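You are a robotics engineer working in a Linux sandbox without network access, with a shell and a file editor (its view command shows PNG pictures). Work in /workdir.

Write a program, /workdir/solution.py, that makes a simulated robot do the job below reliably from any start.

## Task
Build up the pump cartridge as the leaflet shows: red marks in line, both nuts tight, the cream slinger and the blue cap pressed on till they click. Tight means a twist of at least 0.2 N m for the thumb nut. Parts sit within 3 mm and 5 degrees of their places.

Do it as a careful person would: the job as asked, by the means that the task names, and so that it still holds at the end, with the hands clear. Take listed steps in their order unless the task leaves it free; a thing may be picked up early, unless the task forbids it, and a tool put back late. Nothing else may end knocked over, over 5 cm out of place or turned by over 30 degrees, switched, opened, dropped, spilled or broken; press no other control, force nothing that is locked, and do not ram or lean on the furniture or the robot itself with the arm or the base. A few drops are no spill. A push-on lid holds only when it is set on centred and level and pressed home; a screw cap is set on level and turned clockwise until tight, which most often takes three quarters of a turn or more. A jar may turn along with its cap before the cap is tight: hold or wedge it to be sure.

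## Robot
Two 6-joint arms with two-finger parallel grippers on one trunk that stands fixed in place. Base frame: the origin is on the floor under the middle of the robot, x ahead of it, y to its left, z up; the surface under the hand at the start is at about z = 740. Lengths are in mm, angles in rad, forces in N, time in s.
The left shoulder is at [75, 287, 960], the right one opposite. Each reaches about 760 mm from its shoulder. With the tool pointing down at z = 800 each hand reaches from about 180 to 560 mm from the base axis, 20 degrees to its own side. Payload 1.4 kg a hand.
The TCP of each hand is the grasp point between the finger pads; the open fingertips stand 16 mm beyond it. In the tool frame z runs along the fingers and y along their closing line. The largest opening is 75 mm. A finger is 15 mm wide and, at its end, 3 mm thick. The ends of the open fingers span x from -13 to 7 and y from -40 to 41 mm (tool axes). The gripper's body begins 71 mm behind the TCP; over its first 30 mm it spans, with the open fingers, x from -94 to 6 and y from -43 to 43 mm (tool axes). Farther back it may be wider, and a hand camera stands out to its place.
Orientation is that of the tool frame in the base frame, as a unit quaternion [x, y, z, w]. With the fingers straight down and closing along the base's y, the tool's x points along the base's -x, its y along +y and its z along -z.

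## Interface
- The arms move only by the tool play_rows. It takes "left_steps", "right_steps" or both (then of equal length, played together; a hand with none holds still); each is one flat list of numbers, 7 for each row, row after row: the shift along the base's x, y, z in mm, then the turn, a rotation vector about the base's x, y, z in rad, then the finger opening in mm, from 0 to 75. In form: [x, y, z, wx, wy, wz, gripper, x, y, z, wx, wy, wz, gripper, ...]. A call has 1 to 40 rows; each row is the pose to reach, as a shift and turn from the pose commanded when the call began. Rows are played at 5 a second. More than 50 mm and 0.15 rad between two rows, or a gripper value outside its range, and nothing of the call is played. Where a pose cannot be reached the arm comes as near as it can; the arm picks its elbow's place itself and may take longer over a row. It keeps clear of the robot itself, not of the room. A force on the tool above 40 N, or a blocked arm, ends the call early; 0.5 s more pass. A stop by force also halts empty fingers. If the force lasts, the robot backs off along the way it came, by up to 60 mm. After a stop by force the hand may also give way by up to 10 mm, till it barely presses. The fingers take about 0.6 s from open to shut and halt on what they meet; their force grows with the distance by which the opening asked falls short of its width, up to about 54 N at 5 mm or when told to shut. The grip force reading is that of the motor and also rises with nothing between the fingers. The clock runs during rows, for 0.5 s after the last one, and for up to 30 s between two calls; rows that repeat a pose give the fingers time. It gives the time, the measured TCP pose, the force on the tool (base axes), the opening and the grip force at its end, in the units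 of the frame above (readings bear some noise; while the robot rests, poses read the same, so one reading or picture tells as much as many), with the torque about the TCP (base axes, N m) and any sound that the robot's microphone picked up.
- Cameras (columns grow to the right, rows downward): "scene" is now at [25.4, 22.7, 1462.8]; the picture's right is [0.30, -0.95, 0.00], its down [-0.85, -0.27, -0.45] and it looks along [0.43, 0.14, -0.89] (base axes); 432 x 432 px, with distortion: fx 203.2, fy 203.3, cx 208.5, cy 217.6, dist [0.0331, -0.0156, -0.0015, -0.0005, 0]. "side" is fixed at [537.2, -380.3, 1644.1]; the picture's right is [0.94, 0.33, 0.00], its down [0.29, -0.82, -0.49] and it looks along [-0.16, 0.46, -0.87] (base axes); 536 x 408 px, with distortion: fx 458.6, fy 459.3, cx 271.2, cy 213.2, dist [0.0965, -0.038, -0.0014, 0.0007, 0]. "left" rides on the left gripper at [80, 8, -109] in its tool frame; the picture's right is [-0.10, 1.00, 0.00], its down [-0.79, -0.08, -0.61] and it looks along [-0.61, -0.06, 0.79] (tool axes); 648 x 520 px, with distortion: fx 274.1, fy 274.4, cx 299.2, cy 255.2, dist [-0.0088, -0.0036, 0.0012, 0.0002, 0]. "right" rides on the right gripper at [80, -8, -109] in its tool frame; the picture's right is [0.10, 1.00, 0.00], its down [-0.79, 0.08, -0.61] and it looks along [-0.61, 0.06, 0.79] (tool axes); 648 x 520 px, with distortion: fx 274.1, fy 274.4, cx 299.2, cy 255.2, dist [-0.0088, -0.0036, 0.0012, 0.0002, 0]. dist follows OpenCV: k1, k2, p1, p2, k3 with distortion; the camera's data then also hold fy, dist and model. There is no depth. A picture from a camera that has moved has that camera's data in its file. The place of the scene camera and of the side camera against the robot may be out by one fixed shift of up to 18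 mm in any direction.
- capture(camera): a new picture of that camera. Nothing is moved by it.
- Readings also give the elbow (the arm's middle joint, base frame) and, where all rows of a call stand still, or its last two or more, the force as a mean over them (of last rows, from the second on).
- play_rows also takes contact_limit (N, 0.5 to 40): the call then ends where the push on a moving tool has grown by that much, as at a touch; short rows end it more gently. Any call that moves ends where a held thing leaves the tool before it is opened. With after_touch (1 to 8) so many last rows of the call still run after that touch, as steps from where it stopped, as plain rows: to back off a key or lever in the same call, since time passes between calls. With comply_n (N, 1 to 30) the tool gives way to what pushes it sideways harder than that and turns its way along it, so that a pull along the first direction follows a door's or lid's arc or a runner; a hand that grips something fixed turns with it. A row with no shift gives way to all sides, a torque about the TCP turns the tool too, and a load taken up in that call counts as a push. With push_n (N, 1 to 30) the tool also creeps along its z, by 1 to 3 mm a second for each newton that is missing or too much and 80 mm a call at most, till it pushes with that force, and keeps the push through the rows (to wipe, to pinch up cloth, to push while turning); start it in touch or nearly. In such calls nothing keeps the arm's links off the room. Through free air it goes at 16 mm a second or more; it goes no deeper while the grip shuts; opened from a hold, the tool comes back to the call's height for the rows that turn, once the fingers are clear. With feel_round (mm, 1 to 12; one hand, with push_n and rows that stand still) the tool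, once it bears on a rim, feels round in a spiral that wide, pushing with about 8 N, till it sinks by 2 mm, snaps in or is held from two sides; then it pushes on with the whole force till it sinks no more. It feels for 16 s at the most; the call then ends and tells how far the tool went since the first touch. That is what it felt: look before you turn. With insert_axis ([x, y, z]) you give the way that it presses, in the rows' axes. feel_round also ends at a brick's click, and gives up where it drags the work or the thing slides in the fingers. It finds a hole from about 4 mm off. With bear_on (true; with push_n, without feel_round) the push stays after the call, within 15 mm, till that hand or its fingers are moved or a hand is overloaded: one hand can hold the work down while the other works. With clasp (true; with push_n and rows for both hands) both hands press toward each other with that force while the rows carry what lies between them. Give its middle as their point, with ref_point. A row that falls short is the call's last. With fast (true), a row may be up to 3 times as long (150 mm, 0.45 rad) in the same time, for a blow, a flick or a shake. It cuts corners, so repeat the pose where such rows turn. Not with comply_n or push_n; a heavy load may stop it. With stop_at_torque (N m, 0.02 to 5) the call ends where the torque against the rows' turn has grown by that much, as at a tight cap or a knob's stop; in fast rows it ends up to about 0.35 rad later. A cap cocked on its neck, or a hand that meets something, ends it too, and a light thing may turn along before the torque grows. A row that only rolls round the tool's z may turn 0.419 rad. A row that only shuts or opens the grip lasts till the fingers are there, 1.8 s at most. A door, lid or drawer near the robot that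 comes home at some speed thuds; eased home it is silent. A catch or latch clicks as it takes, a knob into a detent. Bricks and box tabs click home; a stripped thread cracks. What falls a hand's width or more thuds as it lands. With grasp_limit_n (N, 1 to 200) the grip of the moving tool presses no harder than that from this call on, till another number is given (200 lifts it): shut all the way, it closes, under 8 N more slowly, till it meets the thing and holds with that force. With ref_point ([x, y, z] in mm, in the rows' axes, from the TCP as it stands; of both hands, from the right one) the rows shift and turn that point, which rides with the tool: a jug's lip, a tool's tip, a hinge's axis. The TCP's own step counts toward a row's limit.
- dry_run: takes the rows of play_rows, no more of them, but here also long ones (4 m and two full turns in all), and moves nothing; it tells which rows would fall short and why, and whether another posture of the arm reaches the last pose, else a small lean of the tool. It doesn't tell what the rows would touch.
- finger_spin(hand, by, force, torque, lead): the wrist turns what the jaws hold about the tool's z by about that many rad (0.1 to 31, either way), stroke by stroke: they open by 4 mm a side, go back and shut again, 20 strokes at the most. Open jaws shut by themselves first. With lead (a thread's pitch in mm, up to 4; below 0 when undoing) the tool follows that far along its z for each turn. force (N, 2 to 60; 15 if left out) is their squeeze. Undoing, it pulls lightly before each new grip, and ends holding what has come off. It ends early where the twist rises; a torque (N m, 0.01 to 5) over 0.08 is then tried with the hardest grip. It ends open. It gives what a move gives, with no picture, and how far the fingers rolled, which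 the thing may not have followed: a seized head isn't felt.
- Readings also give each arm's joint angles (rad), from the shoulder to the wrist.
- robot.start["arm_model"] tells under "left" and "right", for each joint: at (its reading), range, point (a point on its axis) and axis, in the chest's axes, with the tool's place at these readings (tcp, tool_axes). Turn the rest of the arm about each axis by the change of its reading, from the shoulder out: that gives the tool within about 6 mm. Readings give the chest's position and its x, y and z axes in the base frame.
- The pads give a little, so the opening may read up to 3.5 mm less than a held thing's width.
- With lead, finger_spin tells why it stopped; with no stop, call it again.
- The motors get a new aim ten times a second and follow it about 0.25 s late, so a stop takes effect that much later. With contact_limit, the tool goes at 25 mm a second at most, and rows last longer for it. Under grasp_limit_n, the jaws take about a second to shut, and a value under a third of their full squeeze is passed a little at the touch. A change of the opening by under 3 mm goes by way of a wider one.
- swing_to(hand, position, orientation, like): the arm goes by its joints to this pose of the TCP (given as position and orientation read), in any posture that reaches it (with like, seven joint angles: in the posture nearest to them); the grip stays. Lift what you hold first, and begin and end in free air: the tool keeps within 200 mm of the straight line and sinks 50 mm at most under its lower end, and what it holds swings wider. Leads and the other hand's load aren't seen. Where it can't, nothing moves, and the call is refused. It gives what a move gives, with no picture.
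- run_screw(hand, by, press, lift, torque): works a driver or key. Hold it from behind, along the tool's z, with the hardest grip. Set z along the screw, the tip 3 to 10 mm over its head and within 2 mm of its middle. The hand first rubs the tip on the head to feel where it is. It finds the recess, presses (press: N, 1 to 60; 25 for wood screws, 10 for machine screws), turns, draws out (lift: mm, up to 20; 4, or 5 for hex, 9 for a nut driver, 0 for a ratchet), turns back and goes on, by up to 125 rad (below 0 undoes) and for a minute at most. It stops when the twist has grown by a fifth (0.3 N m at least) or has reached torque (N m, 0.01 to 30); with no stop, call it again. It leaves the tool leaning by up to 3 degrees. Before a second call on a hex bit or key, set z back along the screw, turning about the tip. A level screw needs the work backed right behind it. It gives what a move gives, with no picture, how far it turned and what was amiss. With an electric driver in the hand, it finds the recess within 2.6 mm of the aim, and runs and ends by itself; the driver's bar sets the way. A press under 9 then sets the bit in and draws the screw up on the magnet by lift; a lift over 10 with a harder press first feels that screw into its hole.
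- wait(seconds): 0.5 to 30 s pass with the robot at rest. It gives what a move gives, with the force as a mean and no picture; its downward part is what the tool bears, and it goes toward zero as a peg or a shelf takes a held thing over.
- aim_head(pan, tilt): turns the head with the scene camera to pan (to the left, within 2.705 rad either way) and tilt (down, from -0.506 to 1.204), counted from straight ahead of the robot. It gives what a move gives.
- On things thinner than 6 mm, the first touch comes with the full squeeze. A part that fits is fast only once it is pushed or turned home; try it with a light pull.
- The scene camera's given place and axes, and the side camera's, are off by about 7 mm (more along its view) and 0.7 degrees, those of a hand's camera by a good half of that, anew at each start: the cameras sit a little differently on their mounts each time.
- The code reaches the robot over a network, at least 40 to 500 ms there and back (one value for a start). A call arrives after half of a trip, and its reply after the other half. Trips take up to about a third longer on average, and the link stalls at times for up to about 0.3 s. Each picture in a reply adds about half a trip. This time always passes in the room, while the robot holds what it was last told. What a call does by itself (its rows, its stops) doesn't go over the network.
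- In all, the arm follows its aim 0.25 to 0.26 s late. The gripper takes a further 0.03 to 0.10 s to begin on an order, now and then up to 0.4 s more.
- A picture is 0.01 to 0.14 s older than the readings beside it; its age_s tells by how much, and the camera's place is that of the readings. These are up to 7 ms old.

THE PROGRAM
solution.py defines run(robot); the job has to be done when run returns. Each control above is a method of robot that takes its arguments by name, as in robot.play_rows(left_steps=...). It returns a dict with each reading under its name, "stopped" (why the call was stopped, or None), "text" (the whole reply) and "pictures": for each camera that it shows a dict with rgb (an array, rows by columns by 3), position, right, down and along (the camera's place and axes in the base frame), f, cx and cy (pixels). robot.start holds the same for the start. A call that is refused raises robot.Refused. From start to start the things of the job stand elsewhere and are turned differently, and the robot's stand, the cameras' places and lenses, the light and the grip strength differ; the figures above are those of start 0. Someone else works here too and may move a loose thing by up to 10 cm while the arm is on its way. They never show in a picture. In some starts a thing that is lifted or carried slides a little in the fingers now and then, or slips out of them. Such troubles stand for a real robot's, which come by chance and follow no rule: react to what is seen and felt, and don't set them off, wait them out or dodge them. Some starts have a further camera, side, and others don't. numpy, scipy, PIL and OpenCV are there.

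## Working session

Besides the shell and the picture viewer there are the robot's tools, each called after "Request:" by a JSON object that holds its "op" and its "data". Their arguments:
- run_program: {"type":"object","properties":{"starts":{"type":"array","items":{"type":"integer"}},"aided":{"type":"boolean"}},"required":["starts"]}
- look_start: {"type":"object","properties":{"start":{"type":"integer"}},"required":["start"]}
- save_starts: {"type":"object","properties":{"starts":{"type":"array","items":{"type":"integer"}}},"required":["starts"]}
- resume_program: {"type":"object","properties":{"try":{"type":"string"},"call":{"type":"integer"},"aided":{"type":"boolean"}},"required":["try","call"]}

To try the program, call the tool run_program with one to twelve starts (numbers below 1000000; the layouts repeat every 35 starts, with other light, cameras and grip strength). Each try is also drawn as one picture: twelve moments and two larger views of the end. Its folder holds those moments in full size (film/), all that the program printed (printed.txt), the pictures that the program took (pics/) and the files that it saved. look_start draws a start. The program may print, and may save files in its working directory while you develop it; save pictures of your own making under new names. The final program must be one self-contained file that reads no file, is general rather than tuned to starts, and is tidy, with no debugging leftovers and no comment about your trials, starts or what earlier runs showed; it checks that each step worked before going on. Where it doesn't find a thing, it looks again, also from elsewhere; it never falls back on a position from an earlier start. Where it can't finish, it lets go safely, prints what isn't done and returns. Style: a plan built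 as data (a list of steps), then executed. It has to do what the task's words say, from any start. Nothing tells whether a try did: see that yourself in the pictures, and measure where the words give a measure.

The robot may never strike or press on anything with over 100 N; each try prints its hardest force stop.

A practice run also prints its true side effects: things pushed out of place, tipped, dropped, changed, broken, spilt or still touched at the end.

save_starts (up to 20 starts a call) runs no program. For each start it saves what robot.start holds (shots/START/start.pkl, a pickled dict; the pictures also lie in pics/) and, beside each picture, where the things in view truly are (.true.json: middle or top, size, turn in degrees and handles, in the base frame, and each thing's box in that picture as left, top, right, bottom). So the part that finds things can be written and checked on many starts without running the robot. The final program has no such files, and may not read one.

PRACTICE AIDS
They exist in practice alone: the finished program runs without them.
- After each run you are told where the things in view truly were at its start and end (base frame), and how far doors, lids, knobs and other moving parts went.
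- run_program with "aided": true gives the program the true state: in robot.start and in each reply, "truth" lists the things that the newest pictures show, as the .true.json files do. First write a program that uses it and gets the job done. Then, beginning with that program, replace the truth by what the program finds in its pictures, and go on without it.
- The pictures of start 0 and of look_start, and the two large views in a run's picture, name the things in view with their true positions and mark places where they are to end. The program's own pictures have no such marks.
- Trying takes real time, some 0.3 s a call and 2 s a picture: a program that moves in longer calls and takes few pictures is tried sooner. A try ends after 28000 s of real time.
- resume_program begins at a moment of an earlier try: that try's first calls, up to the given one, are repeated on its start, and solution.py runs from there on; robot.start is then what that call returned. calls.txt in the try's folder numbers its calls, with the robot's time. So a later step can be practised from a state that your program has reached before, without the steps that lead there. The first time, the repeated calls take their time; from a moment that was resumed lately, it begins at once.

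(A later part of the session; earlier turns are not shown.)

View /workdir/v/a.png

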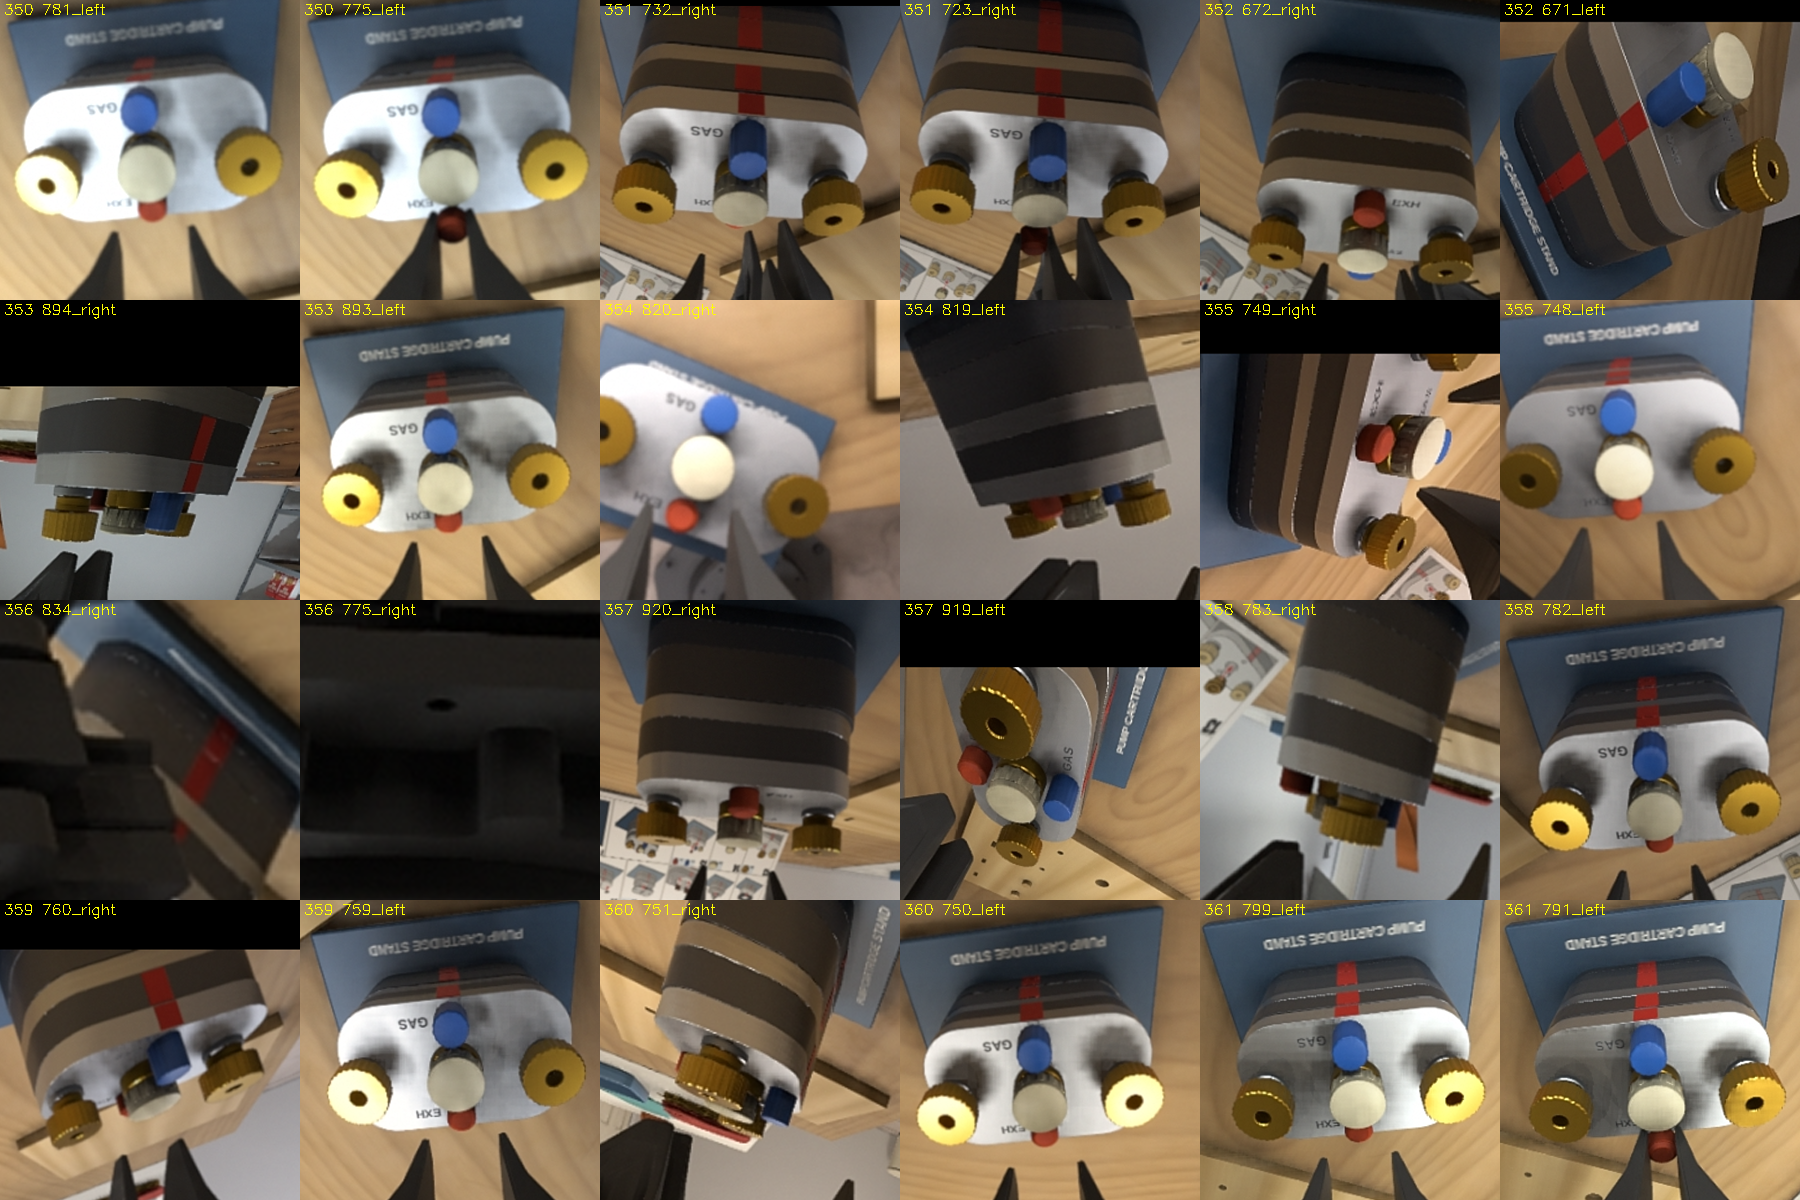

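```bash
cd /workdir; cat src/c_parts.py; cat src/h_hands.py
```

```text
# ---------------------------------------------------------------- the parts

# Colours, as middle and spread of (log red/green, log green/blue, log brightness) against the wood round about.
WOOD = (0, 0, 0), (0.1, 0.12, 0.5)
STEEL = (-0.18, -0.33, 0), (0.07, 0.09, 2)
WHITE = (-0.18, -0.3, 0), (0.12, 0.15, 5)
NAVY = (-0.37, -0.5, -0.2), (0.08, 0.09, 0.8)
BLACK = (-0.12, -0.25, -1.3), (0.09, 0.15, 0.5)
BROWN = (0.3, 0.12, -0.9), (0.1, 0.17, 0.6)
BRASS = (0.07, 0.6, 0), (0.13, 0.22, 1.2)
CREAM = (-0.15, -0.15, 0.5), (0.05, 0.07, 0.35)
BLUE = (-0.55, -0.82, -0.2), (0.17, 0.17, 1)
RED = (0.65, 0, -0.4), (0.15, 0.12, 0.8)


@dataclass(eq=False)
class Kind:
    """A sort of thing. Its frame lies in the middle of its foot; red marks face -y."""

    name: str
    colour: tuple
    shape: Shape
    alike: int = 1  # how many turns about z look the same (ROUND: all)
    reversible: bool = False
    mass: float = 0.0
    pinches: list = field(default_factory=list)
    standoff: float = 45.0  # from how far back the open fingers come straight at it

    @cached_property
    def size(self):
        return np.ptp(self.shape.corners, axis=0)

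    @cached_property
    def end_for_end(self):
        return pose(self.shape.centre) @ turn(Y, np.pi) @ pose(-self.shape.centre)

    @cached_property
    def symmetries(self):
        turns = turn(Z, angles(self.alike))
        return np.concatenate([turns, turns @ self.end_for_end]) if self.reversible else turns


def pinch(across, width, z, x=0.0, y=0.0, cost=0.0):
    """A way to grip: the closing direction, the width there, the point between the pads, and how poor a way it is."""
    return across, width, np.array([x, y, z], float), cost


ROUND = 24
STUDS = (40.8, -40.8)
PIN_HOLES = [(27.7, 17.1), (-27.7, 17.1)]
SLOT = oblong(9.4, 15.4)
PORT = 21.5
TRAY_SLOT = (96, -68, 0)


def plate(name, height, mass, *bores, alike=1):
    shape = Shape(Solid(oblong(104, 60, 21), 0, height, bores=[*bores, *[(7.8, x, 0) for x in STUDS]], soft=0.1))
    pinches = [pinch(Y, 60, z, x, cost=abs(x) / 15 + max(z / height - 0.55, 0))
               for x in (0, 24, -24) for z in (5.5, 8.5)]
    if bores[0][0] > 40:
        pinches += [pinch(X, 31.5, height - 5, x, cost=2) for x in (36.2, -36.2)]
    return Kind(name, STEEL, shape, alike, mass=mass, pinches=pinches)


def vane(name, colour, height):
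    pinches = [pinch(Y, 4, height - 1.5, x, cost=abs(x) / 15) for x in (0, 1.5, -1.5, 3.2, -3.2, 5, -5)]
    pinches += [pinch(X, 13, height - 5, cost=0.5)]
    return Kind(name, colour, Shape(Solid(oblong(13, 4), 0, height)), 2, True, 0.002, pinches)


def rotor_body(z0, z1, sockets=()):
    """A disc with two slots along x: two halves and the web between them."""
    arc = np.linspace(0, 1, 17) * (np.pi - 0.25) + 0.125
    half = 21 * np.c_[np.cos(arc), np.sin(arc)]
    return Solid(half, z0, z1), Solid(-half, z0, z1), Solid(oblong(15.2, 5.6), z0 - 0.1, z1 + 0.1, sockets=sockets)


def body_pinches(*heights):
    return [pinch(rot(a * DEG * Z) @ Y, 42, z, cost=0.7) for a in (-60, -30, 0, 30, 60) for z in heights]


STAND = Kind("stand", NAVY, Shape(
    Solid(oblong(150, 110), 2.3, 13.7, soft=0.4),
    Solid(oblong(104, 60, 21), 13.7, 34, pits=[SLOT, *[circle(7.1, *hole) for hole in PIN_HOLES]]),
    *[Solid(circle(5.7, x), 34, 108.5, soft=0.3) for x in STUDS]),
    pinches=[pinch(Y, 60, 23, x, cost=abs(x) / 60) for x in (0, 24, -24)]
    + [pinch(rot(a * Z) @ X, 6, 47, x, cost=1) for x in STUDS for a in angles(16)[:8]], standoff=90)
STAND_SWEEP = Shape(Solid(oblong(190, 150), 0, 60))
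LEAFLET = Kind("leaflet", WHITE, Shape(Solid(oblong(170, 420), 0, 262, top=oblong(4, 420, x=68), soft=2)))
PLATE_TRAY = Kind("plate tray", WOOD, Shape(Solid(oblong(280, 260), 0, 15, soft=0.5,
                                                  pits=[oblong(15.4, 9.4, 0, *TRAY_SLOT[:2])])))
PARTS_TRAY = Kind("parts tray", WOOD, Shape(Solid(oblong(280, 240), 0, 15, soft=0.5, pits=[
    oblong(5.4, 14.7, 0, -105, -25), oblong(5.4, 14.7, 0, -105, -80),
    circle(18.6, 30, 70), circle(7, 100, 75), circle(7, 100, 5)])))

THICK_RING = plate("thick stator ring", 22, 0.66, (48, 0, 2), *[(7.6, *hole) for hole in PIN_HOLES])
MIDDLE_PLATE = plate("middle plate", 10, 0.41, (19.3, 0, 0), alike=2)
THIN_RING = plate("thin stator ring", 16, 0.48, (48, 0, 2))
COVER = plate("end cover", 12, 0.18, (18.5, 0, 0), (7, 0, PORT), (7, 0, -PORT))
TALL_ROTOR = Kind(
    "tall rotor", STEEL,
    Shape(*rotor_body(10.5, 32), Solid(oblong(8, 13.6), 32, 52, soft=0.3), Solid(oblong(8, 13.6), 0, 10.5, soft=0.3)),
    alike=2, mass=0.22, pinches=[pinch(X, 8, 42), pinch(Y, 14, 42), *body_pinches(18, 26)])
SHORT_ROTOR = Kind(
    "short rotor", STEEL, Shape(*rotor_body(0, 15.5, [SLOT]), Solid(circle(12), 15.5, 44, soft=0.3)),
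    alike=2, mass=0.15, pinches=[*[pinch(rot(a * Z) @ X, 12, 31) for a in angles(12)[:6]], *body_pinches(8)])
LONG_VANE = vane("long vane", BLACK, 21)
SHORT_VANE = vane("short vane", BROWN, 15)
PIN = Kind("dowel pin", STEEL, Shape(Solid(circle(4.2), 0, 1.3, top=circle(5.9)), Solid(circle(5.9), 1.3, 24.7),
                                     Solid(circle(5.9), 24.7, 26, top=circle(4.2))),
           ROUND, True, 0.005, [pinch(Y, 6, 20), pinch(Y, 6, 22.5, cost=0.3)])
WASHER = Kind("washer", STEEL, Shape(Solid(circle(18), 0, 4, bores=[(7.6, 0, 0)])), ROUND, True, 0.005,
              [pinch(Y, 18, 2), pinch(Y, 18, 4.3, cost=0.5), pinch(Z, 4, 2, 8, cost=1)])
NUT = Kind("thumb nut", BRASS, Shape(Solid(circle(14.6), 0, 6.6, bores=[(7, 0, 0)], soft=0.3),
                                     Solid(circle(25.2), 6.6, 17.7, bores=[(7, 0, 0)], soft=0.3)),
           ROUND, mass=0.06, pinches=[pinch(Y, 24.5, 11), pinch(Y, 24.5, 14, cost=0.4), pinch(Y, 15, 0.5, cost=0.8),
                                      pinch(Y, 15, -2, cost=1), pinch(Y, 15, -3.5, cost=1.3),
                                      pinch(Z, 18, 9, 5, cost=1), pinch(Y, 24.5, 17.5, cost=1.5)])
BUSH = Kind("bearing bush", BRASS, Shape(Solid(circle(17), 0, 9, bores=[(13.4, 0, 0)]),
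                                         Solid(circle(23.4), 9, 16.7, bores=[(13.4, 0, 0)], soft=0.25)),
            ROUND, mass=0.03, pinches=[pinch(Y, 24, 14.5), pinch(Y, 24, 16, cost=0.3), pinch(Y, 17, 3, cost=0.8)])
SLINGER = Kind("slinger", CREAM, Shape(Solid(circle(23.6), 0, 11.8, sockets=[circle(13)], soft=0.25)),
               ROUND, mass=0.005, pinches=[pinch(Y, 24, 7), pinch(Y, 24, 9, cost=0.3), pinch(Y, 24, 3, cost=0.3),
                                            pinch(Y, 24, 12.5, cost=1.5)])
CAP = Kind("blue cap", BLUE, Shape(Solid(circle(6), 0, 8.8), Solid(circle(13.8), 8.8, 24.6, soft=0.25)),
           ROUND, mass=0.003, pinches=[pinch(Y, 14, 19), pinch(Y, 14, 22.5, cost=0.3), pinch(Y, 6, -1, cost=1.5)])
VALVE = Kind("red valve", RED, Shape(Solid(circle(6), 0, 8.6), Solid(circle(13.6), 8.6, 18, soft=0.25),
                                     Solid(circle(13.6), 18, 19.5, top=circle(10.6), soft=0.25)),
             ROUND, mass=0.003, pinches=[pinch(Y, 14, 14), pinch(Y, 14, 16.5, cost=0.3), pinch(Y, 6, -1, cost=1.5),
                                          pinch(Y, 14, 19, cost=1.5)])

FIXTURES = [STAND, LEAFLET, PARTS_TRAY, PLATE_TRAY]
PLATES = [THICK_RING, MIDDLE_PLATE, THIN_RING, COVER]
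MARKED = [THICK_RING, THIN_RING, COVER]
ROTORS = [TALL_ROTOR, SHORT_ROTOR]

# The holders that the parts tray has for some of the parts, in the tray's frame.
NESTS = {LONG_VANE: [flat(-105, y, 9, np.pi / 2) for y in (85, 30)],
         PIN: [flat(-40, y, 6) for y in (85, 30)],
         WASHER: [flat(-40, y, 22) for y in (-25, -80)]}


# ---------------------------------------------------------------- moving the arms

STIFFNESS = np.array([80.0, 80, 80, 12, 10, 10])  # N m for each rad that a joint is held off its aim
FRICTION = np.array([4, 9, -13, 9, 5, 6]) * 1e-3  # how far an aim may lead its joint before that moves
NO_GRASP_LIMIT = 200
SHOULDER = np.eye(6)[1]
SHAKE = np.outer(np.r_[np.linspace(2.6, 0.9, 10) * (-1) ** np.arange(10), 0, 0], FRICTION)


class Trouble(Exception):
    """Something did not go as planned."""


class Stopped(Trouble):
    """A move ended early."""


class Hand(Arm):
    """An arm that can be moved. `goal` is the posture it was last sent to."""

    def __init__(self, world, name):
        super().__init__(world, name)
        self.goal, self.command, self.asked, self.width = self.q, pose(), WIDEST, 0.0
        self.bias, self.push, self.way_back, self.firm, self.gentle = np.zeros(6), np.zeros(6), [], True, False

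    def read(self, reply):
        """Take in a reply. The tool's pose is given more finely than the joints, so it sharpens them."""
        q = np.delete(reply[self.name + "_joint angles"], 2)
        T = self.chain.forward(q)
        R = Rotation.from_quat(reply[self.name + "_orientation"]).as_matrix()
        weights = np.repeat([1 / 0.08, 1 / 0.0008], 3)
        rest = np.r_[reply[self.name + "_position"] - T[:3, 3], rotvec(R @ T[:3, :3].T)] * weights
        J = self.chain.jacobian(q) * weights[:, None]
        self.moved(q + np.linalg.solve(J.T @ J + np.eye(6) / 0.0005 ** 2, J.T @ rest), reply[self.name + "_opening"])
        self.force, self.torque = (np.array(reply[self.name + key]) for key in ("_force", "_wrist_torque"))

    def stay(self):
        """Take the pose that the arm has come to as the commanded one."""
        self.goal, self.command = self.q, self.chain.forward(self.q)
        self.bias, self.push = np.zeros(6), np.zeros(6)

    def aim(self, q):
        """The pose that the soft joints must be told so that they come to q, bear their load and push as wanted."""
        load = self.chain.weight(q, self.held) - self.chain.weight(q)
        push = np.einsum("...i,...ij->...j", self.push * np.repeat([1e-3, 1], 3), self.chain.jacobian(q))
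        T = self.chain.forward(np.clip(q + (push - load) / STIFFNESS, *(Chain.RANGE + (0.01, -0.01)).T))
        return pose(T[..., :3, 3] + self.bias[:3], rot(self.bias[3:]) @ T[..., :3, :3])

    def play(self, postures, opening=None, **options):
        """Go through the postures, one row each (more where a step is long)."""
        world, postures = self.world, np.array(postures)
        if np.isnan(postures).any():
            raise Trouble(f"the {self.name} arm does not reach that far")
        if norm(postures - self.goal, axis=1).max() > 0.02:
            self.way_back = []
        self.asked = self.asked if opening is None else float(np.clip(opening, 0, WIDEST))
        if self.gentle and self.asked > 0:
            self.gentle, options["grasp_limit_n"] = False, NO_GRASP_LIMIT
        poses = []
        for A, B in pairwise([self.command, *self.aim(postures)]):
            d = untwist(inv(A) @ B) / (3 if options.get("fast") else 1)
            count = 1 + int(max(norm(d[:3]) / 48, norm(d[3:]) / 0.146))
            poses += list(between(A, B, np.arange(1, count + 1) / count))
        for first in range(0, len(poses), 40):
            some, C = poses[first:first + 40], self.command
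            rows = [(*(T[:3, 3] - C[:3, 3]), *rotvec(T[:3, :3] @ C[:3, :3].T), self.asked) for T in some]
            reply = world.robot.play_rows(**{self.name + "_steps": np.ravel(rows).tolist()}, **options)
            for arm in world.arms:
                arm.read(reply)
            self.command = some[-1]
            world.listen(reply)
            if reply["stopped"] or "out of reach" in reply["text"]:
                if not reply["stopped"]:
                    way = np.vstack([self.goal, postures])
                    self.way_back = way[norm(way - self.q, axis=1).argmin()::-1][:4]
                for arm in world.arms:
                    arm.stay()
                raise Stopped(reply["stopped"] or f"the {self.name} arm fell short")
        self.goal = postures[-1]

    def paced(self, waypoints, pace):
        """Rows along a path of postures, at most `pace` mm apart, easing in and out."""
        dense = np.vstack([np.linspace(a, b, 16) for a, b in pairwise(waypoints)])
        T = self.chain.forward(dense)
        steps = np.maximum(norm(np.diff(T[:, :3, 3], axis=0), axis=1) / pace,
                           norm(rotvec((inv(T[:-1]) @ T[1:])[:, :3, :3]), axis=1) / 0.14)
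        way = np.r_[0, np.cumsum(steps + 1e-9)]
        k = np.arange(int(way[-1]) + 3)
        ease = np.cumsum(np.minimum.reduce([(k + 1) / 2, (len(k) - k) / 3, np.ones(len(k))]))
        return np.transpose([np.interp(ease / ease[-1] * way[-1], way, joint) for joint in dense.T])

    def straight(self, *poses, pace=25.0):
        """Rows that take the tool along straight lines through the poses."""
        corners = [self.forward(self.goal), *poses]
        q = self.inverse(np.concatenate([between(A, B, np.linspace(0, 1, 7)) for A, B in pairwise(corners)]))
        if self.room(q).min() < -0.02:
            raise Trouble(f"the {self.name} arm cannot go straight there")
        other = self.world.other(self)
        for posture in (rest_posture(other), RAISED_POSTURE):
            if not other.held and mutual_gap(self, q, other, other.goal, False).min() < -5:
                other.withdraw(posture)
        return self.paced(q, pace)

    def line(self, *poses, pace=25.0, opening=None):
        self.play(self.straight(*poses, pace=pace), opening)

    def lift(self, height):
        """Go straight up or, where the arm is too short for that, by the shoulder alone."""
        try:
            rows = self.straight(raised(self.forward(self.goal), height), pace=8)
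        except Trouble:
            rows = self.paced([self.goal, self.goal + SHOULDER * height / self.chain.jacobian(self.goal)[2, 1]], 8)
        self.play(rows)

    def shake(self, rows, opening=None):
        """Play rows, then shake the joints free of their friction."""
        self.play([*rows, *(rows[-1] + SHAKE)], opening)

    def settle(self, rows, opening=None):
        """Play and shake in free air, and note how far from their aim the joints come to rest."""
        self.shake(rows, opening)
        J = self.chain.jacobian(self.q)
        off, usual = J @ (self.goal - self.q), np.repeat([1.2, 0.006], 3)
        self.bias = self.bias + np.clip(off - 0.75 * np.clip(off, -usual, usual), -4 * usual, 4 * usual)

    def way_to(self, q, opening=None):
        """Rows through free air to a posture. The other arm makes way if it has to."""
        other = self.world.other(self)
        for posture in [other.goal] + [rest_posture(other), RAISED_POSTURE] * (not other.held):
            if mutual_gap(self, q, other, posture, not other.held) > (-5 if other.held else 5):
                other.withdraw(posture)
                path = route(self, self.goal, q, max(self.opening, opening or 0))
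                if path is not None:
                    return self.paced(path, 36 if self.held else 46)
        raise Trouble(f"the {self.name} arm has no free way")

    def travel(self, q, opening=None):
        self.play([*self.way_to(q, opening), q], opening)

    def withdraw(self, q=None):
        """Go to a posture of rest."""
        q = rest_posture(self) if q is None else q
        if norm(q - self.goal) > 0.1:
            path = route(self, self.goal, q, self.opening)
            if path is None and q is RAISED_POSTURE:
                raise Trouble(f"the {self.name} arm is hemmed in")
            self.withdraw(RAISED_POSTURE) if path is None else self.play(self.paced(path, 46))

    def back_off(self):
        """Leave a tight place, straight up or backwards, whichever way has more room."""
        self.goal, self.push, way_back, self.way_back = self.q, np.zeros(6), self.way_back, []
        if len(way_back):
            self.play(way_back)
        world, T = self.world, self.T
        if free_gap(self, self.q, self.opening) > 15:
            return
        over_stand = world.things and norm(world.stand.centre - T[:3, 3]) < 110
        height = max(CLEAR_HEIGHT + 20 - T[2, 3], 20) if over_stand else 40
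        ends = raised(T, height), T @ pose(-(20 if self.held else 50) * Z)
        ways = [between(T, end, np.linspace(0, 1, 7)) for end in ends]
        ways = [way for way in ways if self.room(self.inverse(way)).min() > -0.02][:1 if self.held else 2]
        bodies = [*world.bodies(self.held), world.other(self).body]
        if ways:
            self.line(max(ways, key=lambda way: hand_gap(way, self.opening, self.opening, bodies).sum())[-1], pace=8)
        else:
            self.lift(height)

    def make_room(self, point):
        """Withdraw if the empty hand is near a place where the other one is to work."""
        if not self.held and norm(self.T[:3, 3] - point) < 230:
            self.withdraw()

    def grip(self, opening):
        """Move the fingers alone, and give them time."""
        self.play([self.goal] * 4, opening)

    def shut(self, force=NO_GRASP_LIMIT):
        """Shut the fingers, to press no harder than the force till they are opened or shut anew."""
        limit = {"grasp_limit_n": force} if self.gentle or force < NO_GRASP_LIMIT else {}
        self.gentle = force < NO_GRASP_LIMIT
        self.play([self.goal] * (20 if self.gentle else 6), 0, **limit)

    def look(self):
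        reply = self.world.robot.capture(camera=self.name)
        self.world.listen(reply)
        picture = Picture(reply["pictures"][self.name])
        picture.arm, picture.postures = self, [(arm.q, arm.opening) for arm in self.world.arms]
        self.world.place(picture, self)
        return picture

    def look_at(self, points, elevation, **wishes):
        """Go where the camera sees the points, and take a picture; None where there is no such place."""
        for q in viewpoints(self, points, elevation, **wishes)[:4]:
            path = route(self, self.goal, q, self.opening)
            if path is not None:
                self.play([*self.paced(path, 46), q, q])
                return self.look()
        return None
```

```bash
cd /workdir; cat src/i_grips.py; cat dev/core.py dev/stub.py dev/x1.py
```

```text
# ---------------------------------------------------------------- choosing grips

STANDOFF = 45.0
LEAST_GAP = 1.0
LEANS = np.r_[angles(48), -np.array([41, 48, 49.5, 51, 54, 55.5, 57.5]) * DEG]  # finest for the farthest reach


@dataclass
class Grips:
    """Ways to hold a thing: the tool's poses in the thing's frame, with the width (0: not known), opening and cost."""

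    G: np.ndarray
    width: np.ndarray
    opening: np.ndarray
    cost: np.ndarray

    def __getitem__(self, k):
        return Grips(self.G[k], self.width[k], self.opening[k], self.cost[k])

    def best(self, count=1):
        order = np.argsort(self.cost)[:count]
        return self[order[np.isfinite(self.cost[order])]]

    def turned(self, kind):
        """The same grips on each side of the thing that is alike."""
        count = len(kind.symmetries)
        return Grips((kind.symmetries[:, None] @ self.G).reshape(-1, 4, 4),
                     *(np.tile(values, count) for values in (self.width, self.opening, self.cost)))

    def __len__(self):
        return len(self.cost)


def pad_depth(points):
    """How far points in the tool's frame lie inside the fingers' outline, seen along the closing line."""
    x, z = points[..., 0], points[..., 2]
    return np.minimum.reduce([TIP - z, 7 - x, 0.76 * (x - np.interp(z, CUTS[0], CUTS[1]))])


@lru_cache(None)
def grips_of(kind):
    """Each pinch at each lean. It costs more where the pads only just reach the part or clear the rest of it."""
    found = []
    for across, width, middle, cost in kind.pinches:
        along = X if across[2] else -Z
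        square = pose(middle, np.c_[np.cross(across, along), across, along])
        G = (square @ turn(Z, angles(2))[:, None] @ turn(Y, LEANS) @ pose(-PAD)).reshape(-1, 4, 4)
        points = apply(inv(G), kind.shape.cloud)
        shut, clear, wide = (hand_distance(points, width + least, width + most).min(1)
                             for least, most in ((0, 6), (6, 7), (0, 16)))
        depth = np.where(np.abs(points[..., 1]) > width / 2 - 1, pad_depth(points), 0).max(1)
        opening = np.minimum(width + np.where(wide > -0.5, 16, 7), WIDEST)
        costs = cost + 1.5 * np.maximum(2.4 - clear, 0) + np.maximum(3.5 - depth, 0)
        found += [(G[k], width, opening[k], costs[k]) for k in np.flatnonzero(shut > -0.5)]
    return Grips(*(np.array(column, float) for column in zip(*found))).turned(kind)


def posture_cost(arm, poses, opening):
    """How awkward it is for the arm to go through each set of poses (endless where it can't)."""
    cost, far_links = np.zeros(len(opening)), link_balls(arm.world.other(arm), RAISED_POSTURE)
    for T in poses:
        some = np.flatnonzero(np.isfinite(cost))
        q = arm.inverse(T[some])
        room = arm.room(q)
        able = room > 0.03
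        cost[some[~able]] = np.inf
        some, q = some[able], q[able]
        gap = np.minimum(arm_gap(arm, q, opening[some]), ball_gap(hand_balls(arm, q, 40), far_links) - 45)
        awkward = 3 * np.maximum(0.25 - room[able], 0) + np.where(gap > 0, np.maximum(10 - gap, 0) / 20, np.inf)
        cost[some] = np.maximum(cost[some], awkward)
    return cost


def gap_cost(gap, least=LEAST_GAP):
    return np.where(gap > least, 0.1 * np.maximum(4.5 - gap, 0) ** 2, np.inf)


def miss_cost(world, tools):
    """The cost of gripping much as the fingers did when they missed."""
    scale = np.array([0.5, 0.5, 0.5, 25])
    return sum(2 * np.exp(-(((tools - T) / scale) ** 2).sum((1, 2))) for T in world.misses)


def picking(arm, thing, T):
    """The grips of a thing that lies at T, at what they cost this arm. For a low one the fingertips go on the floor."""
    grips, bodies = grips_of(thing.kind), arm.world.obstacles(thing)
    tools, opening = T @ grips.G, grips.opening.copy()
    floor = floor_under(apply(T, [thing.shape.centre]), bodies)
    pads, tips = (apply(tools, points)[..., 2].min(1) - floor for points in ([PAD], spread(TIP_CORNERS, opening)))
    lift = np.clip(0.5 - tips, 0, 6.5) * (pads > 1)
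    tools = raised(tools, lift)
    back, lean = tools @ pose(-thing.kind.standoff * Z), np.pi - tilt_of(tools)
    cost = grips.cost + 0.3 * lift + np.where(lean < 1.3, 0.3 * lean, np.inf)
    some = np.flatnonzero(np.isfinite(cost))
    cost[some] += posture_cost(arm, [tools[some], back[some], raised(tools[some], 30)], opening[some])
    some = np.flatnonzero(np.isfinite(cost))
    some = some[hand_gap(back[some], opening[some], opening[some], bodies) > 4]
    gap = np.zeros(len(cost))
    gap[some] = hand_gap(tools[some], grips.width[some], opening[some], bodies)
    tight = some[gap[some] < LEAST_GAP]
    opening[tight], cost[tight] = grips.width[tight] + 7, cost[tight] + 0.6
    gap[tight] = hand_gap(tools[tight], grips.width[tight], opening[tight], bodies)
    eyes, centre = apply(back, [arm.chain.mount[:3, 3]])[:, 0], apply(T, thing.shape.centre)
    unseen = np.any([shape.hides(apply(inv(B), eyes), apply(inv(B), centre), -0.5) for shape, B in bodies], axis=0)
    cost += gap_cost(gap) + miss_cost(arm.world, tools) + 1.5 * unseen
    return Grips(inv(T) @ raised(tools, -np.minimum(lift, 1.5)), grips.width, opening, cost)


def hold_cost(kind, G, opening):
    """How poorly fingers that close from this opening at each of these poses would hold a part."""
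    points, normals = kind.shape.skin
    local = apply(inv(G), points).astype(np.float32)
    y, depth = local[..., 1], pad_depth(local)
    cost = gap_cost(hand_distance(local, opening[:, None], opening[:, None]).min(1) + 1)
    for margin in (0, 3, 6):
        between_pads, touches = (depth > margin) & (np.abs(y) < opening[:, None] / 2), []
        for side in (1, -1):
            out = np.where(between_pads, side * y, -99)
            share = np.exp(2.5 * (out - out.max(1, keepdims=True)))
            share /= share.sum(1, keepdims=True)
            on_flat = np.clip(((share * depth).sum(1, keepdims=True) - margin - 1) / 2, 0, 1)
            touches.append((share @ points, unit((1 - on_flat) * (share @ normals) + on_flat * side * G[:, :3, 1])))
        (one, facing), (other, opposite) = touches
        line = unit(one - other + 1e-3)
        wedge, skewed = norm(facing + opposite, axis=1), norm(line - (facing - opposite) / 2, axis=1)
        swing = kind.mass * norm(np.cross(kind.shape.centre - one, line), axis=1) / 25
        cost += np.where(between_pads.any(1), np.minimum(3 * wedge ** 2 + 2 * skewed ** 2 + swing ** 2, 3), 3)
    return cost


def improvised(arm, thing):
    """Grips of any slant, bred from random ones, for a part too far off or too hemmed in for the usual grips."""
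    points, normals = thing.shape.skin
    outward, count = thing.centre - arm.chain.points[0], 30000
    traits = RANDOM.uniform((-0.9, 0, -1.2, 0, 0, 0, 12), (0.9, 1.15, 1.2, 0, 0, 0, WIDEST), (count, 7))
    traits[:, 6] = np.minimum(traits[:, 6], 2 * thing.shape.radius + 12)
    bodies, kept, costs = arm.world.obstacles(thing), traits[:0], np.zeros(0)

    def tools(traits):
        yaw, lean, roll = traits[:, :3].T
        return (pose(traits[:, 3:6]) @ turn(Z, np.arctan2(outward[1], outward[0]) + yaw) @ turn(Y, -lean) @ DOWN
                @ turn(Z, roll) @ pose(-PAD))

    touched, across = RANDOM.integers(len(points), size=count), tools(traits)[:, :3, 1]
    facing = (normals[touched] @ thing.T[:3, :3].T * across).sum(1)
    traits[:, 3:6] = apply(thing.T, points[touched]) - (np.sign(facing) * (traits[:, 6] / 2 - 5))[:, None] * across
    traits = traits[np.abs(facing) > 0.7]
    for stray in np.linspace(1.8, 0.3, 14):
        traits = traits[np.isfinite(posture_cost(arm, [tools(traits)], traits[:, 6]))][:3000]
        traits = traits[hand_gap(tools(traits), traits[:, 6], traits[:, 6], [thing.body], 1) > 0][:500]
        T, opening = tools(traits), traits[:, 6]
        gap = hand_gap(T, opening - 12, opening, bodies)
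        cost = np.minimum(gap_cost(gap), 3 + np.abs(gap - LEAST_GAP) / 2)
        cost += hold_cost(thing.kind, inv(thing.T) @ T, opening)
        cost += posture_cost(arm, [T, T @ pose(-STANDOFF * Z), raised(T, 30)], opening) + miss_cost(arm.world, T)
        order = np.argsort(np.r_[costs, cost])[:25]
        kept, costs = np.r_[kept, traits][order], np.r_[costs, cost][order]
        traits = np.repeat(kept, 16, 0)
        traits = traits + stray * RANDOM.normal(0, (0.07, 0.04, 0.09, 2, 2, 1.2, 2), traits.shape)
        traits[:, 6] = np.clip(traits[:, 6], 12, WIDEST)
    return Grips(inv(thing.T) @ tools(kept), np.zeros(len(kept)), kept[:, 6], np.where(costs < 9, costs, np.inf))


def lean_cost(tools, weight=1.0):
    lean = np.pi - tilt_of(tools)
    return np.where(lean < 1.6, weight * lean * (1 + lean) + 7 * np.maximum(lean - 0.95, 0), np.inf)


@lru_cache(None)
def standing_cost(kind):
    """What it costs to stand a part upright on the bare table, from each of its grips."""
    grips = grips_of(kind)
    gap = hand_gap(grips.G, grips.width, np.minimum(grips.width + 5, WIDEST), [], floor=0)
    return on_any_side(lean_cost(grips.G) + gap_cost(gap), kind)


def placing(arm, grips, thing, seat, lowest, highest, lean_weight=1.0, least=0.0):
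    """The grips at what they cost this arm for lowering a thing from one height over its seat to another."""
    tools, opening = seat @ grips.G, np.minimum(grips.width + 5, WIDEST)
    cost = grips.cost + lean_cost(tools, lean_weight)
    some = np.flatnonzero(np.isfinite(cost))
    cost[some] += posture_cost(arm, [raised(tools[some], h) for h in (lowest, highest)], opening[some])
    gap, bodies = np.where(np.isfinite(cost), 5.0, least), arm.world.obstacles(thing)
    for height in lowest + np.array([0, 7, 15, 28, 45]):
        some = np.flatnonzero(gap > least)
        there = hand_gap(raised(tools[some], height), grips.width[some], opening[some], bodies)
        gap[some] = np.minimum(gap[some], there)
    return Grips(grips.G, grips.width, grips.opening, cost + gap_cost(gap, least))


def fingertip_poses(thing, aside=0.0):
    """The ways to set the shut fingertips on top of a thing. With the hand rolled on its side they reach farthest."""
    leans, rolls = np.arange(0, 70, 3) * DEG, angles(16)
    turns = turn(Z, angles(24))[:, None, None] @ turn(Y, -leans)[:, None] @ DOWN @ turn(Z, rolls)
    turns = turns.reshape(-1, 4, 4)
    corners = apply(turns, TIP_CORNERS[:, :3])
    lowest = softmax(-corners[..., 2:], axis=1)
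    top = np.r_[thing.centre[:2], apply(thing.T, thing.shape.corners)[:, 2].max()]
    tools = pose(top + aside - (lowest * corners).sum(1)) @ turns
    return Grips(inv(thing.T) @ tools, *np.zeros((2, len(turns))), 3 * np.abs(turns[:, 2, 1]))


def on_any_side(costs, kind):
    """The costs of a kind's grips when the thing may be put down with any of its like sides forward."""
    count = len(kind.symmetries)
    return np.tile(costs.reshape(count, -1).min(0), count)


@dataclass
class Meeting:
    """Where one hand passes a thing to the other: the giver's posture and the taker's grip."""

    cost: float
    q: np.ndarray = None
    grip: Grips = None


def meeting(giver, held, wanted, count):
    """The best way to pass a thing from the giver's grip into one of the wanted grips of the other hand."""
    taker = giver.world.other(giver)
    tools, opening = inv(held.G) @ wanted.G, np.minimum(wanted.width + 12, wanted.opening)
    bulk = HAND_BALLS[HAND_BALLS[:, 2] < -30]
    own = spread(bulk, held.width + 12), bulk[:, 3]
    some = np.flatnonzero(np.isfinite(wanted.cost))
    some = some[ball_gap((apply(tools[some], spread(bulk, opening[some])), bulk[:, 3]), own) > 5]
    some = some[np.argsort(wanted.cost[some] + tools[some, 2, 2])][:400]
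    fingers = [(gripper(round(width)), pose()) for width in (held.width, min(held.width + 8, WIDEST))]
    gap = np.minimum.reduce([hand_gap(T, wanted.width[some], opening[some], fingers, floor=-np.inf)
                             for T in (tools[some], pose(10 * Z) @ tools[some], tools[some] @ pose(-10 * Z))])
    cost = wanted.cost[some] + 2 * gap_cost(gap - 0.5)
    keep = np.argsort(cost)[:min(60, np.isfinite(cost).sum())]
    if len(keep) == 0:
        return Meeting(np.inf)
    pick = RANDOM.choice(keep, count)
    some, cost = some[pick], cost[pick]
    side = giver.chain.side
    yaw, pitch, spin = RANDOM.uniform((-110, -10, -180), (10, 100, 180), (count, 3)).T * DEG
    place = RANDOM.uniform((330, -110, 830), (480, 110, 990), (count, 3))
    T = pose(place) @ turn(Z, side * yaw) @ turn(Y, -pitch) @ DOWN @ turn(Z, spin)
    pairs = [(T, T @ tools[some]), (T @ pose(-STANDOFF * Z), T @ tools[some] @ pose(-STANDOFF * Z))]
    cost = cost + (place[:, 2] - 830) / 150
    for one, other in pairs:
        able = np.flatnonzero(np.isfinite(cost))
        q, p = giver.inverse(one[able]), taker.inverse(other[able])
        room = np.minimum(giver.room(q), taker.room(p))
        cost[able] += np.where(room > 0.06, 2 * np.maximum(0.3 - room, 0), np.inf)
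        able, q, p = able[room > 0.06], q[room > 0.06], p[room > 0.06]
        gaps = [mutual_gap(giver, q, taker, p, False)]
        for arm, posture in ((giver, q), (taker, p)):
            gaps += [arm_gap(arm, posture, 40), body_gap(hand_balls(arm, posture, 40), arm.world.obstacles()) - 25]
        cost[able[np.minimum.reduce(gaps) < 5]] = np.inf
    k = cost.argmin()
    grip = Grips(wanted.G[some[k]], wanted.width[some[k]], opening[some[k]], cost[k])
    return Meeting(cost[k], giver.inverse(T[k]), grip)


def stroke(arm, nut):
    """The longest clockwise turn that the arm can give a nut in one grip: its worth, that grip and the angle."""
    grips = placing(arm, grips_of(NUT), nut, nut.T, 0, 30, 3)
    cost = np.where(grips.width > 20, grips.cost, np.inf).reshape(ROUND, -1)
    q = arm.inverse(nut.T @ grips.G).reshape(ROUND, -1, 6)
    worst, best = cost, (-np.inf, None, 0)
    step_cost = np.where(norm(q - np.roll(q, 1, 0), axis=2) < 0.7, np.roll(cost, 1, 0), np.inf)
    for count in range(1, ROUND // 2):
        worst = np.maximum(worst, np.roll(step_cost, count - 1, 0))
        best = max(best, (3 * np.log(count) - worst.min(), grips[worst.argmin()], angles(ROUND)[count]),
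                   key=lambda option: option[0])
    return best
"""dev: loads the src modules into one namespace"""
import os;os.environ['OPENBLAS_NUM_THREADS']='1'
import glob,pickle,sys,time
for _f in sorted(glob.glob('/workdir/src/[a-y]_*.py')): exec(compile(open(_f).read(),_f,'exec'))
np.set_printoptions(suppress=True,linewidth=200,precision=2)
from mont import mont
def load(run,sel=None):
    import lib1
    L=pickle.load(open(f'/workdir/runs/{run}/log.pkl','rb'));out=[]
    for n,_,m in L:
        if n=='snap' and m['cam'] in lib1.K and (sel is None or sel(m)):
            p=Picture(dict(m,rgb=cv2.imread(f'/workdir/runs/{run}/'+m['file'])[...,::-1]));p.h=m['cam'];p.name=m['file'];p.truth=m['truth']
            p.state={h:(lib1.K[h].qmeas(m['state'],h),m['state'][h+'_opening']) for h in lib1.K};out.append(p)
    np.set_printoptions(suppress=True,linewidth=200,precision=2)
    return out
def goto(w,p):
    for a in w.arms: a.moved(*p.state[a.name])
    a=getattr(w,p.h);w.place(p,a);return a
def draw(p,bodies,scale=2,centre=None,box=None,flip=True,gamma=.8,dots=True):
    c0=np.zeros(2,int);sz=p.size
    if centre is not None:
        sz=np.array([box,box]);c0=np.clip(p.pixels(np.array(centre,float))-box/2,0,p.size-box).astype(int)
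    im=(255*(p.rgb[c0[1]:c0[1]+sz[1],c0[0]:c0[0]+sz[0],::-1]/255)**gamma).astype('uint8')
    im=cv2.resize(im,None,fx=scale,fy=scale,interpolation=cv2.INTER_CUBIC)
    for k,(s,T) in enumerate(bodies):
        v=View(p,apply(T,s.centre),s.radius,[b for j,b in enumerate(bodies) if j!=k]);o=v.outline(s,T)
        for u in (o[0]+v.corner-c0+.5)*scale-.5: cv2.circle(im,tuple(int(a) for a in np.round(u)),0 if scale<5 else 1,[(0,255,0),(255,255,0),(255,0,255)][k%3],-1)
    return im[::-1,::-1].copy() if flip else im
def ortho(P,z,xr,yr,s=1.,best=False):
    G=np.stack(np.meshgrid(np.arange(xr[1],xr[0],-s),np.arange(yr[1],yr[0],-s),[z],indexing='ij'),-1)[:,:,0];S=0;W=1e-20
    for p in P:
        u=p.pixels(G);m=cv2.dilate(p.cover(p.grippers),np.ones((15,15)))
        w=p.shows(u)*(sample(m,u)==0)*(300/norm(G-p.T[:3,3],axis=-1))**(6 if not best else 30);S=S+sample(p.rgb,u,cv2.INTER_CUBIC)*w[...,None];W=W+w
    return (S/W[...,None]).astype('uint8')[...,::-1].copy()
from scipy.spatial import cKDTree
def shapefit(items,make,th,prior,iters=4,play=1.,sd=3.,reach=4,name=''):
    """items: list of [pictures,T,bodies]"""
    th=np.array(th,float);n=len(th);th0=th.copy()
    for it in range(iters):
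        H=np.eye(n)/np.array(sd)**2;g=H@(th0-th);Q=[];R=[]
        for item in items:
            P,T=item[:2];mk=(lambda t:make(t,*item[3:]));m0=mk(th);ms=[mk(th+.05*e) for e in np.eye(n)]
            V=[View(p,apply(T,m0.centre),m0.radius+10,item[2]) for p in P]
            f=align(m0,T,prior,V,reach if it<2 else 2,play);item[1]=T=f.T;Q.append(f.quality);rows=[]
            if f.quality<.3: continue
            for k,v in enumerate(V):
                px,nn,ln,gr,mo=v.outline(m0,T)
                if len(px)<5: continue
                wd=(reach/2.5 if it<2 else .8);pl,st=v.steps(px,nn,reach);tr=st/(1+(pl/wd)**2)**2;b=np.arange(len(px)),tr.argmax(1);o=px+nn*pl[b][:,None]
                def res(m):
                    a=v.outline(m,T);d,i=cKDTree(np.c_[a[0],a[3]*100,a[1]*8]).query(np.c_[px,gr*100,nn*8]);return ((px-a[0][i])*unit(a[1][i]+nn)).sum(1)
                A=np.array([-res(m)/.05 for m in ms]).T;w=tr[b]*np.minimum(ln/3,1)*(np.abs(A).max(1)<5)/.16
                S=np.zeros((len(px),2*len(V)));S[:,2*k:2*k+2]=nn;rows.append((A,np.c_[mo,S],w,pl[b]))
            A,Jm,w,r=map(np.concatenate,zip(*rows));K=np.diag(np.r_[np.zeros(6),np.full(2*len(V),play**-2)]);K[:6,:6]=np.linalg.inv(prior)
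            Hp=np.linalg.inv(Jm.T@(Jm*w[:,None])+K);C=A.T@(Jm*w[:,None])
            H+=A.T@(A*w[:,None])-C@Hp@C.T;g+=A.T@(w*r)-C@Hp@(Jm.T@(w*r))
        th=th+np.linalg.solve(H,g)*1.2
    print(name,th.round(2),'sd',np.sqrt(np.diag(np.linalg.inv(H))).round(2),'q',np.mean(Q).round(2),np.min(Q).round(2),len(Q))
    return th
import copyreg
KINDS={k.name:k for k in list(globals().values()) if isinstance(k,Kind)}
def _kind(n): return KINDS[n]
def _shape(n): return KINDS[n].shape
def _solids(s): return Shape(*s)
copyreg.pickle(Kind,lambda k:(_kind,(k.name,)))
copyreg.pickle(Shape,lambda s:next(((_shape,(k.name,)) for k in KINDS.values() if k.shape is s),None) or (gripper,(round(2*(s.solids[0].high[:,1].min()+.1),1),)))
def dump(run,n):
    d=glob.glob(f'/workdir/runs/{run}')[0]+f'/d/{n:04d}';T,fo,mi,di,tr,th,gr,name,c=pickle.load(open(d+'.pkl','rb'));rgb=cv2.imread(d+'.jpg')[...,::-1]
    p=Picture(dict(rgb=rgb,f=fo[0],fy=fo[1],cx=mi[0],cy=mi[1],dist=di));p.T=T;p.grippers=[(gripper(round(o,1)),G) for o,G in gr];p.things=th;p.name=name;p.c=c;p.truth=tr;p.n=n
    return p
def plan_view(w,s=.42,extra=()):
    im=np.full((int(760*s),int(1300*s),3),255,'uint8');px=lambda p:np.round(np.c_[(800-p[:,1])*s,(860-p[:,0])*s]).astype(np.int32)
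    for y in (300,-300):
        for r in (440,): cv2.circle(im,tuple(px(np.array([[60,y]]))[0].tolist()),int(r*s),(200,200,200))
    col={WOOD:(150,200,230),STEEL:(130,130,130),WHITE:(225,225,225),NAVY:(120,60,20),BLACK:(0,0,0),BROWN:(20,40,110),BRASS:(0,160,200),CREAM:(0,200,0),BLUE:(255,0,0),RED:(0,0,255)}
    for t in w.things: cv2.fillConvexPoly(im,cv2.convexHull(px(apply(t.T,t.shape.corners))),col[t.kind.colour])
    for sh,T in extra: cv2.polylines(im,[cv2.convexHull(px(apply(T,sh.corners)))],True,(255,0,255))
    return im
def layout(L):
    things,wall,bench=pickle.load(open('/workdir/dev/layouts.pkl','rb'))[L];w=World(None);w.wall,w.bench=wall,bench
    for n,T in things: w.add(KINDS[n],T,scatter(1,1))
    for a in w.arms: a.moved(rest_posture(a),30);a.stay()
    return w

def pictures_of(run,ns):
    d=glob.glob(f'/workdir/runs/{run}')[0];C=pickle.load(open(d+'/calls.pkl','rb'));w=World(None);P=[]
    for n in ns:
        if not os.path.exists(f'{d}/d/{n:04d}.jpg'): continue
        p=dump(run,n);last={c[1]:c[3] for c in C if c[0]<n};gr=pickle.load(open(f'{d}/d/{n:04d}.pkl','rb'))[6]
        p.postures=[(last.get(a.name,rest_posture(a)),g[0]) for a,g in zip(w.arms,gr)];p.arm=w.arms[int(norm(gr[0][1][:3,3]-p.T[:3,3])>norm(gr[1][1][:3,3]-p.T[:3,3]))];P.append(p)
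    return w,P
import sys;sys.path.insert(0,'/workdir/dev')
import core
for f in ('harness','x1'): exec(compile(open(f'/workdir/dev/{f}.py').read(),f'/workdir/dev/{f}.py','exec'),core.__dict__)
run=core.run
ATTEMPTS=4;LIMIT[0]=4200
def main(robot):
    f=Fitter(robot);w=f.world
    f.persist(f.survey);say('found',len(w.things));checkpoint(f,'survey')
    try: f.persist(f.bring_stand_near)
    except Trouble as e: say('GAVE UP stand',e)
    checkpoint(f,'stand')
    for k,st in enumerate(PLAN):
        try:
            if st.on is STAND or any(t.fitted for t in w.all(st.on)): f.persist(f.carry_out,st)
        except TimeUp: raise
        except Exception as e:
            say('GAVE UP',st.kind.name,repr(e))
            if not isinstance(e,Trouble): traceback.print_exc(file=LOG)
            if st.kind in PLATES: break
            with suppress(Trouble): f.recover()
        checkpoint(f,f'{k+1} {st.kind.name}')
    f.persist(f.leave)
    for p in range(2):
        by_nearness(w,w.stand.centre)[0].look_at(ring(w.stand.centre+40*Z,100),(25,65)[p]);say('END',[(t['name'].split()[-1],) for t in TRUTH.get('now',[])].__len__(),truth(None))
run=guarded(main)
```

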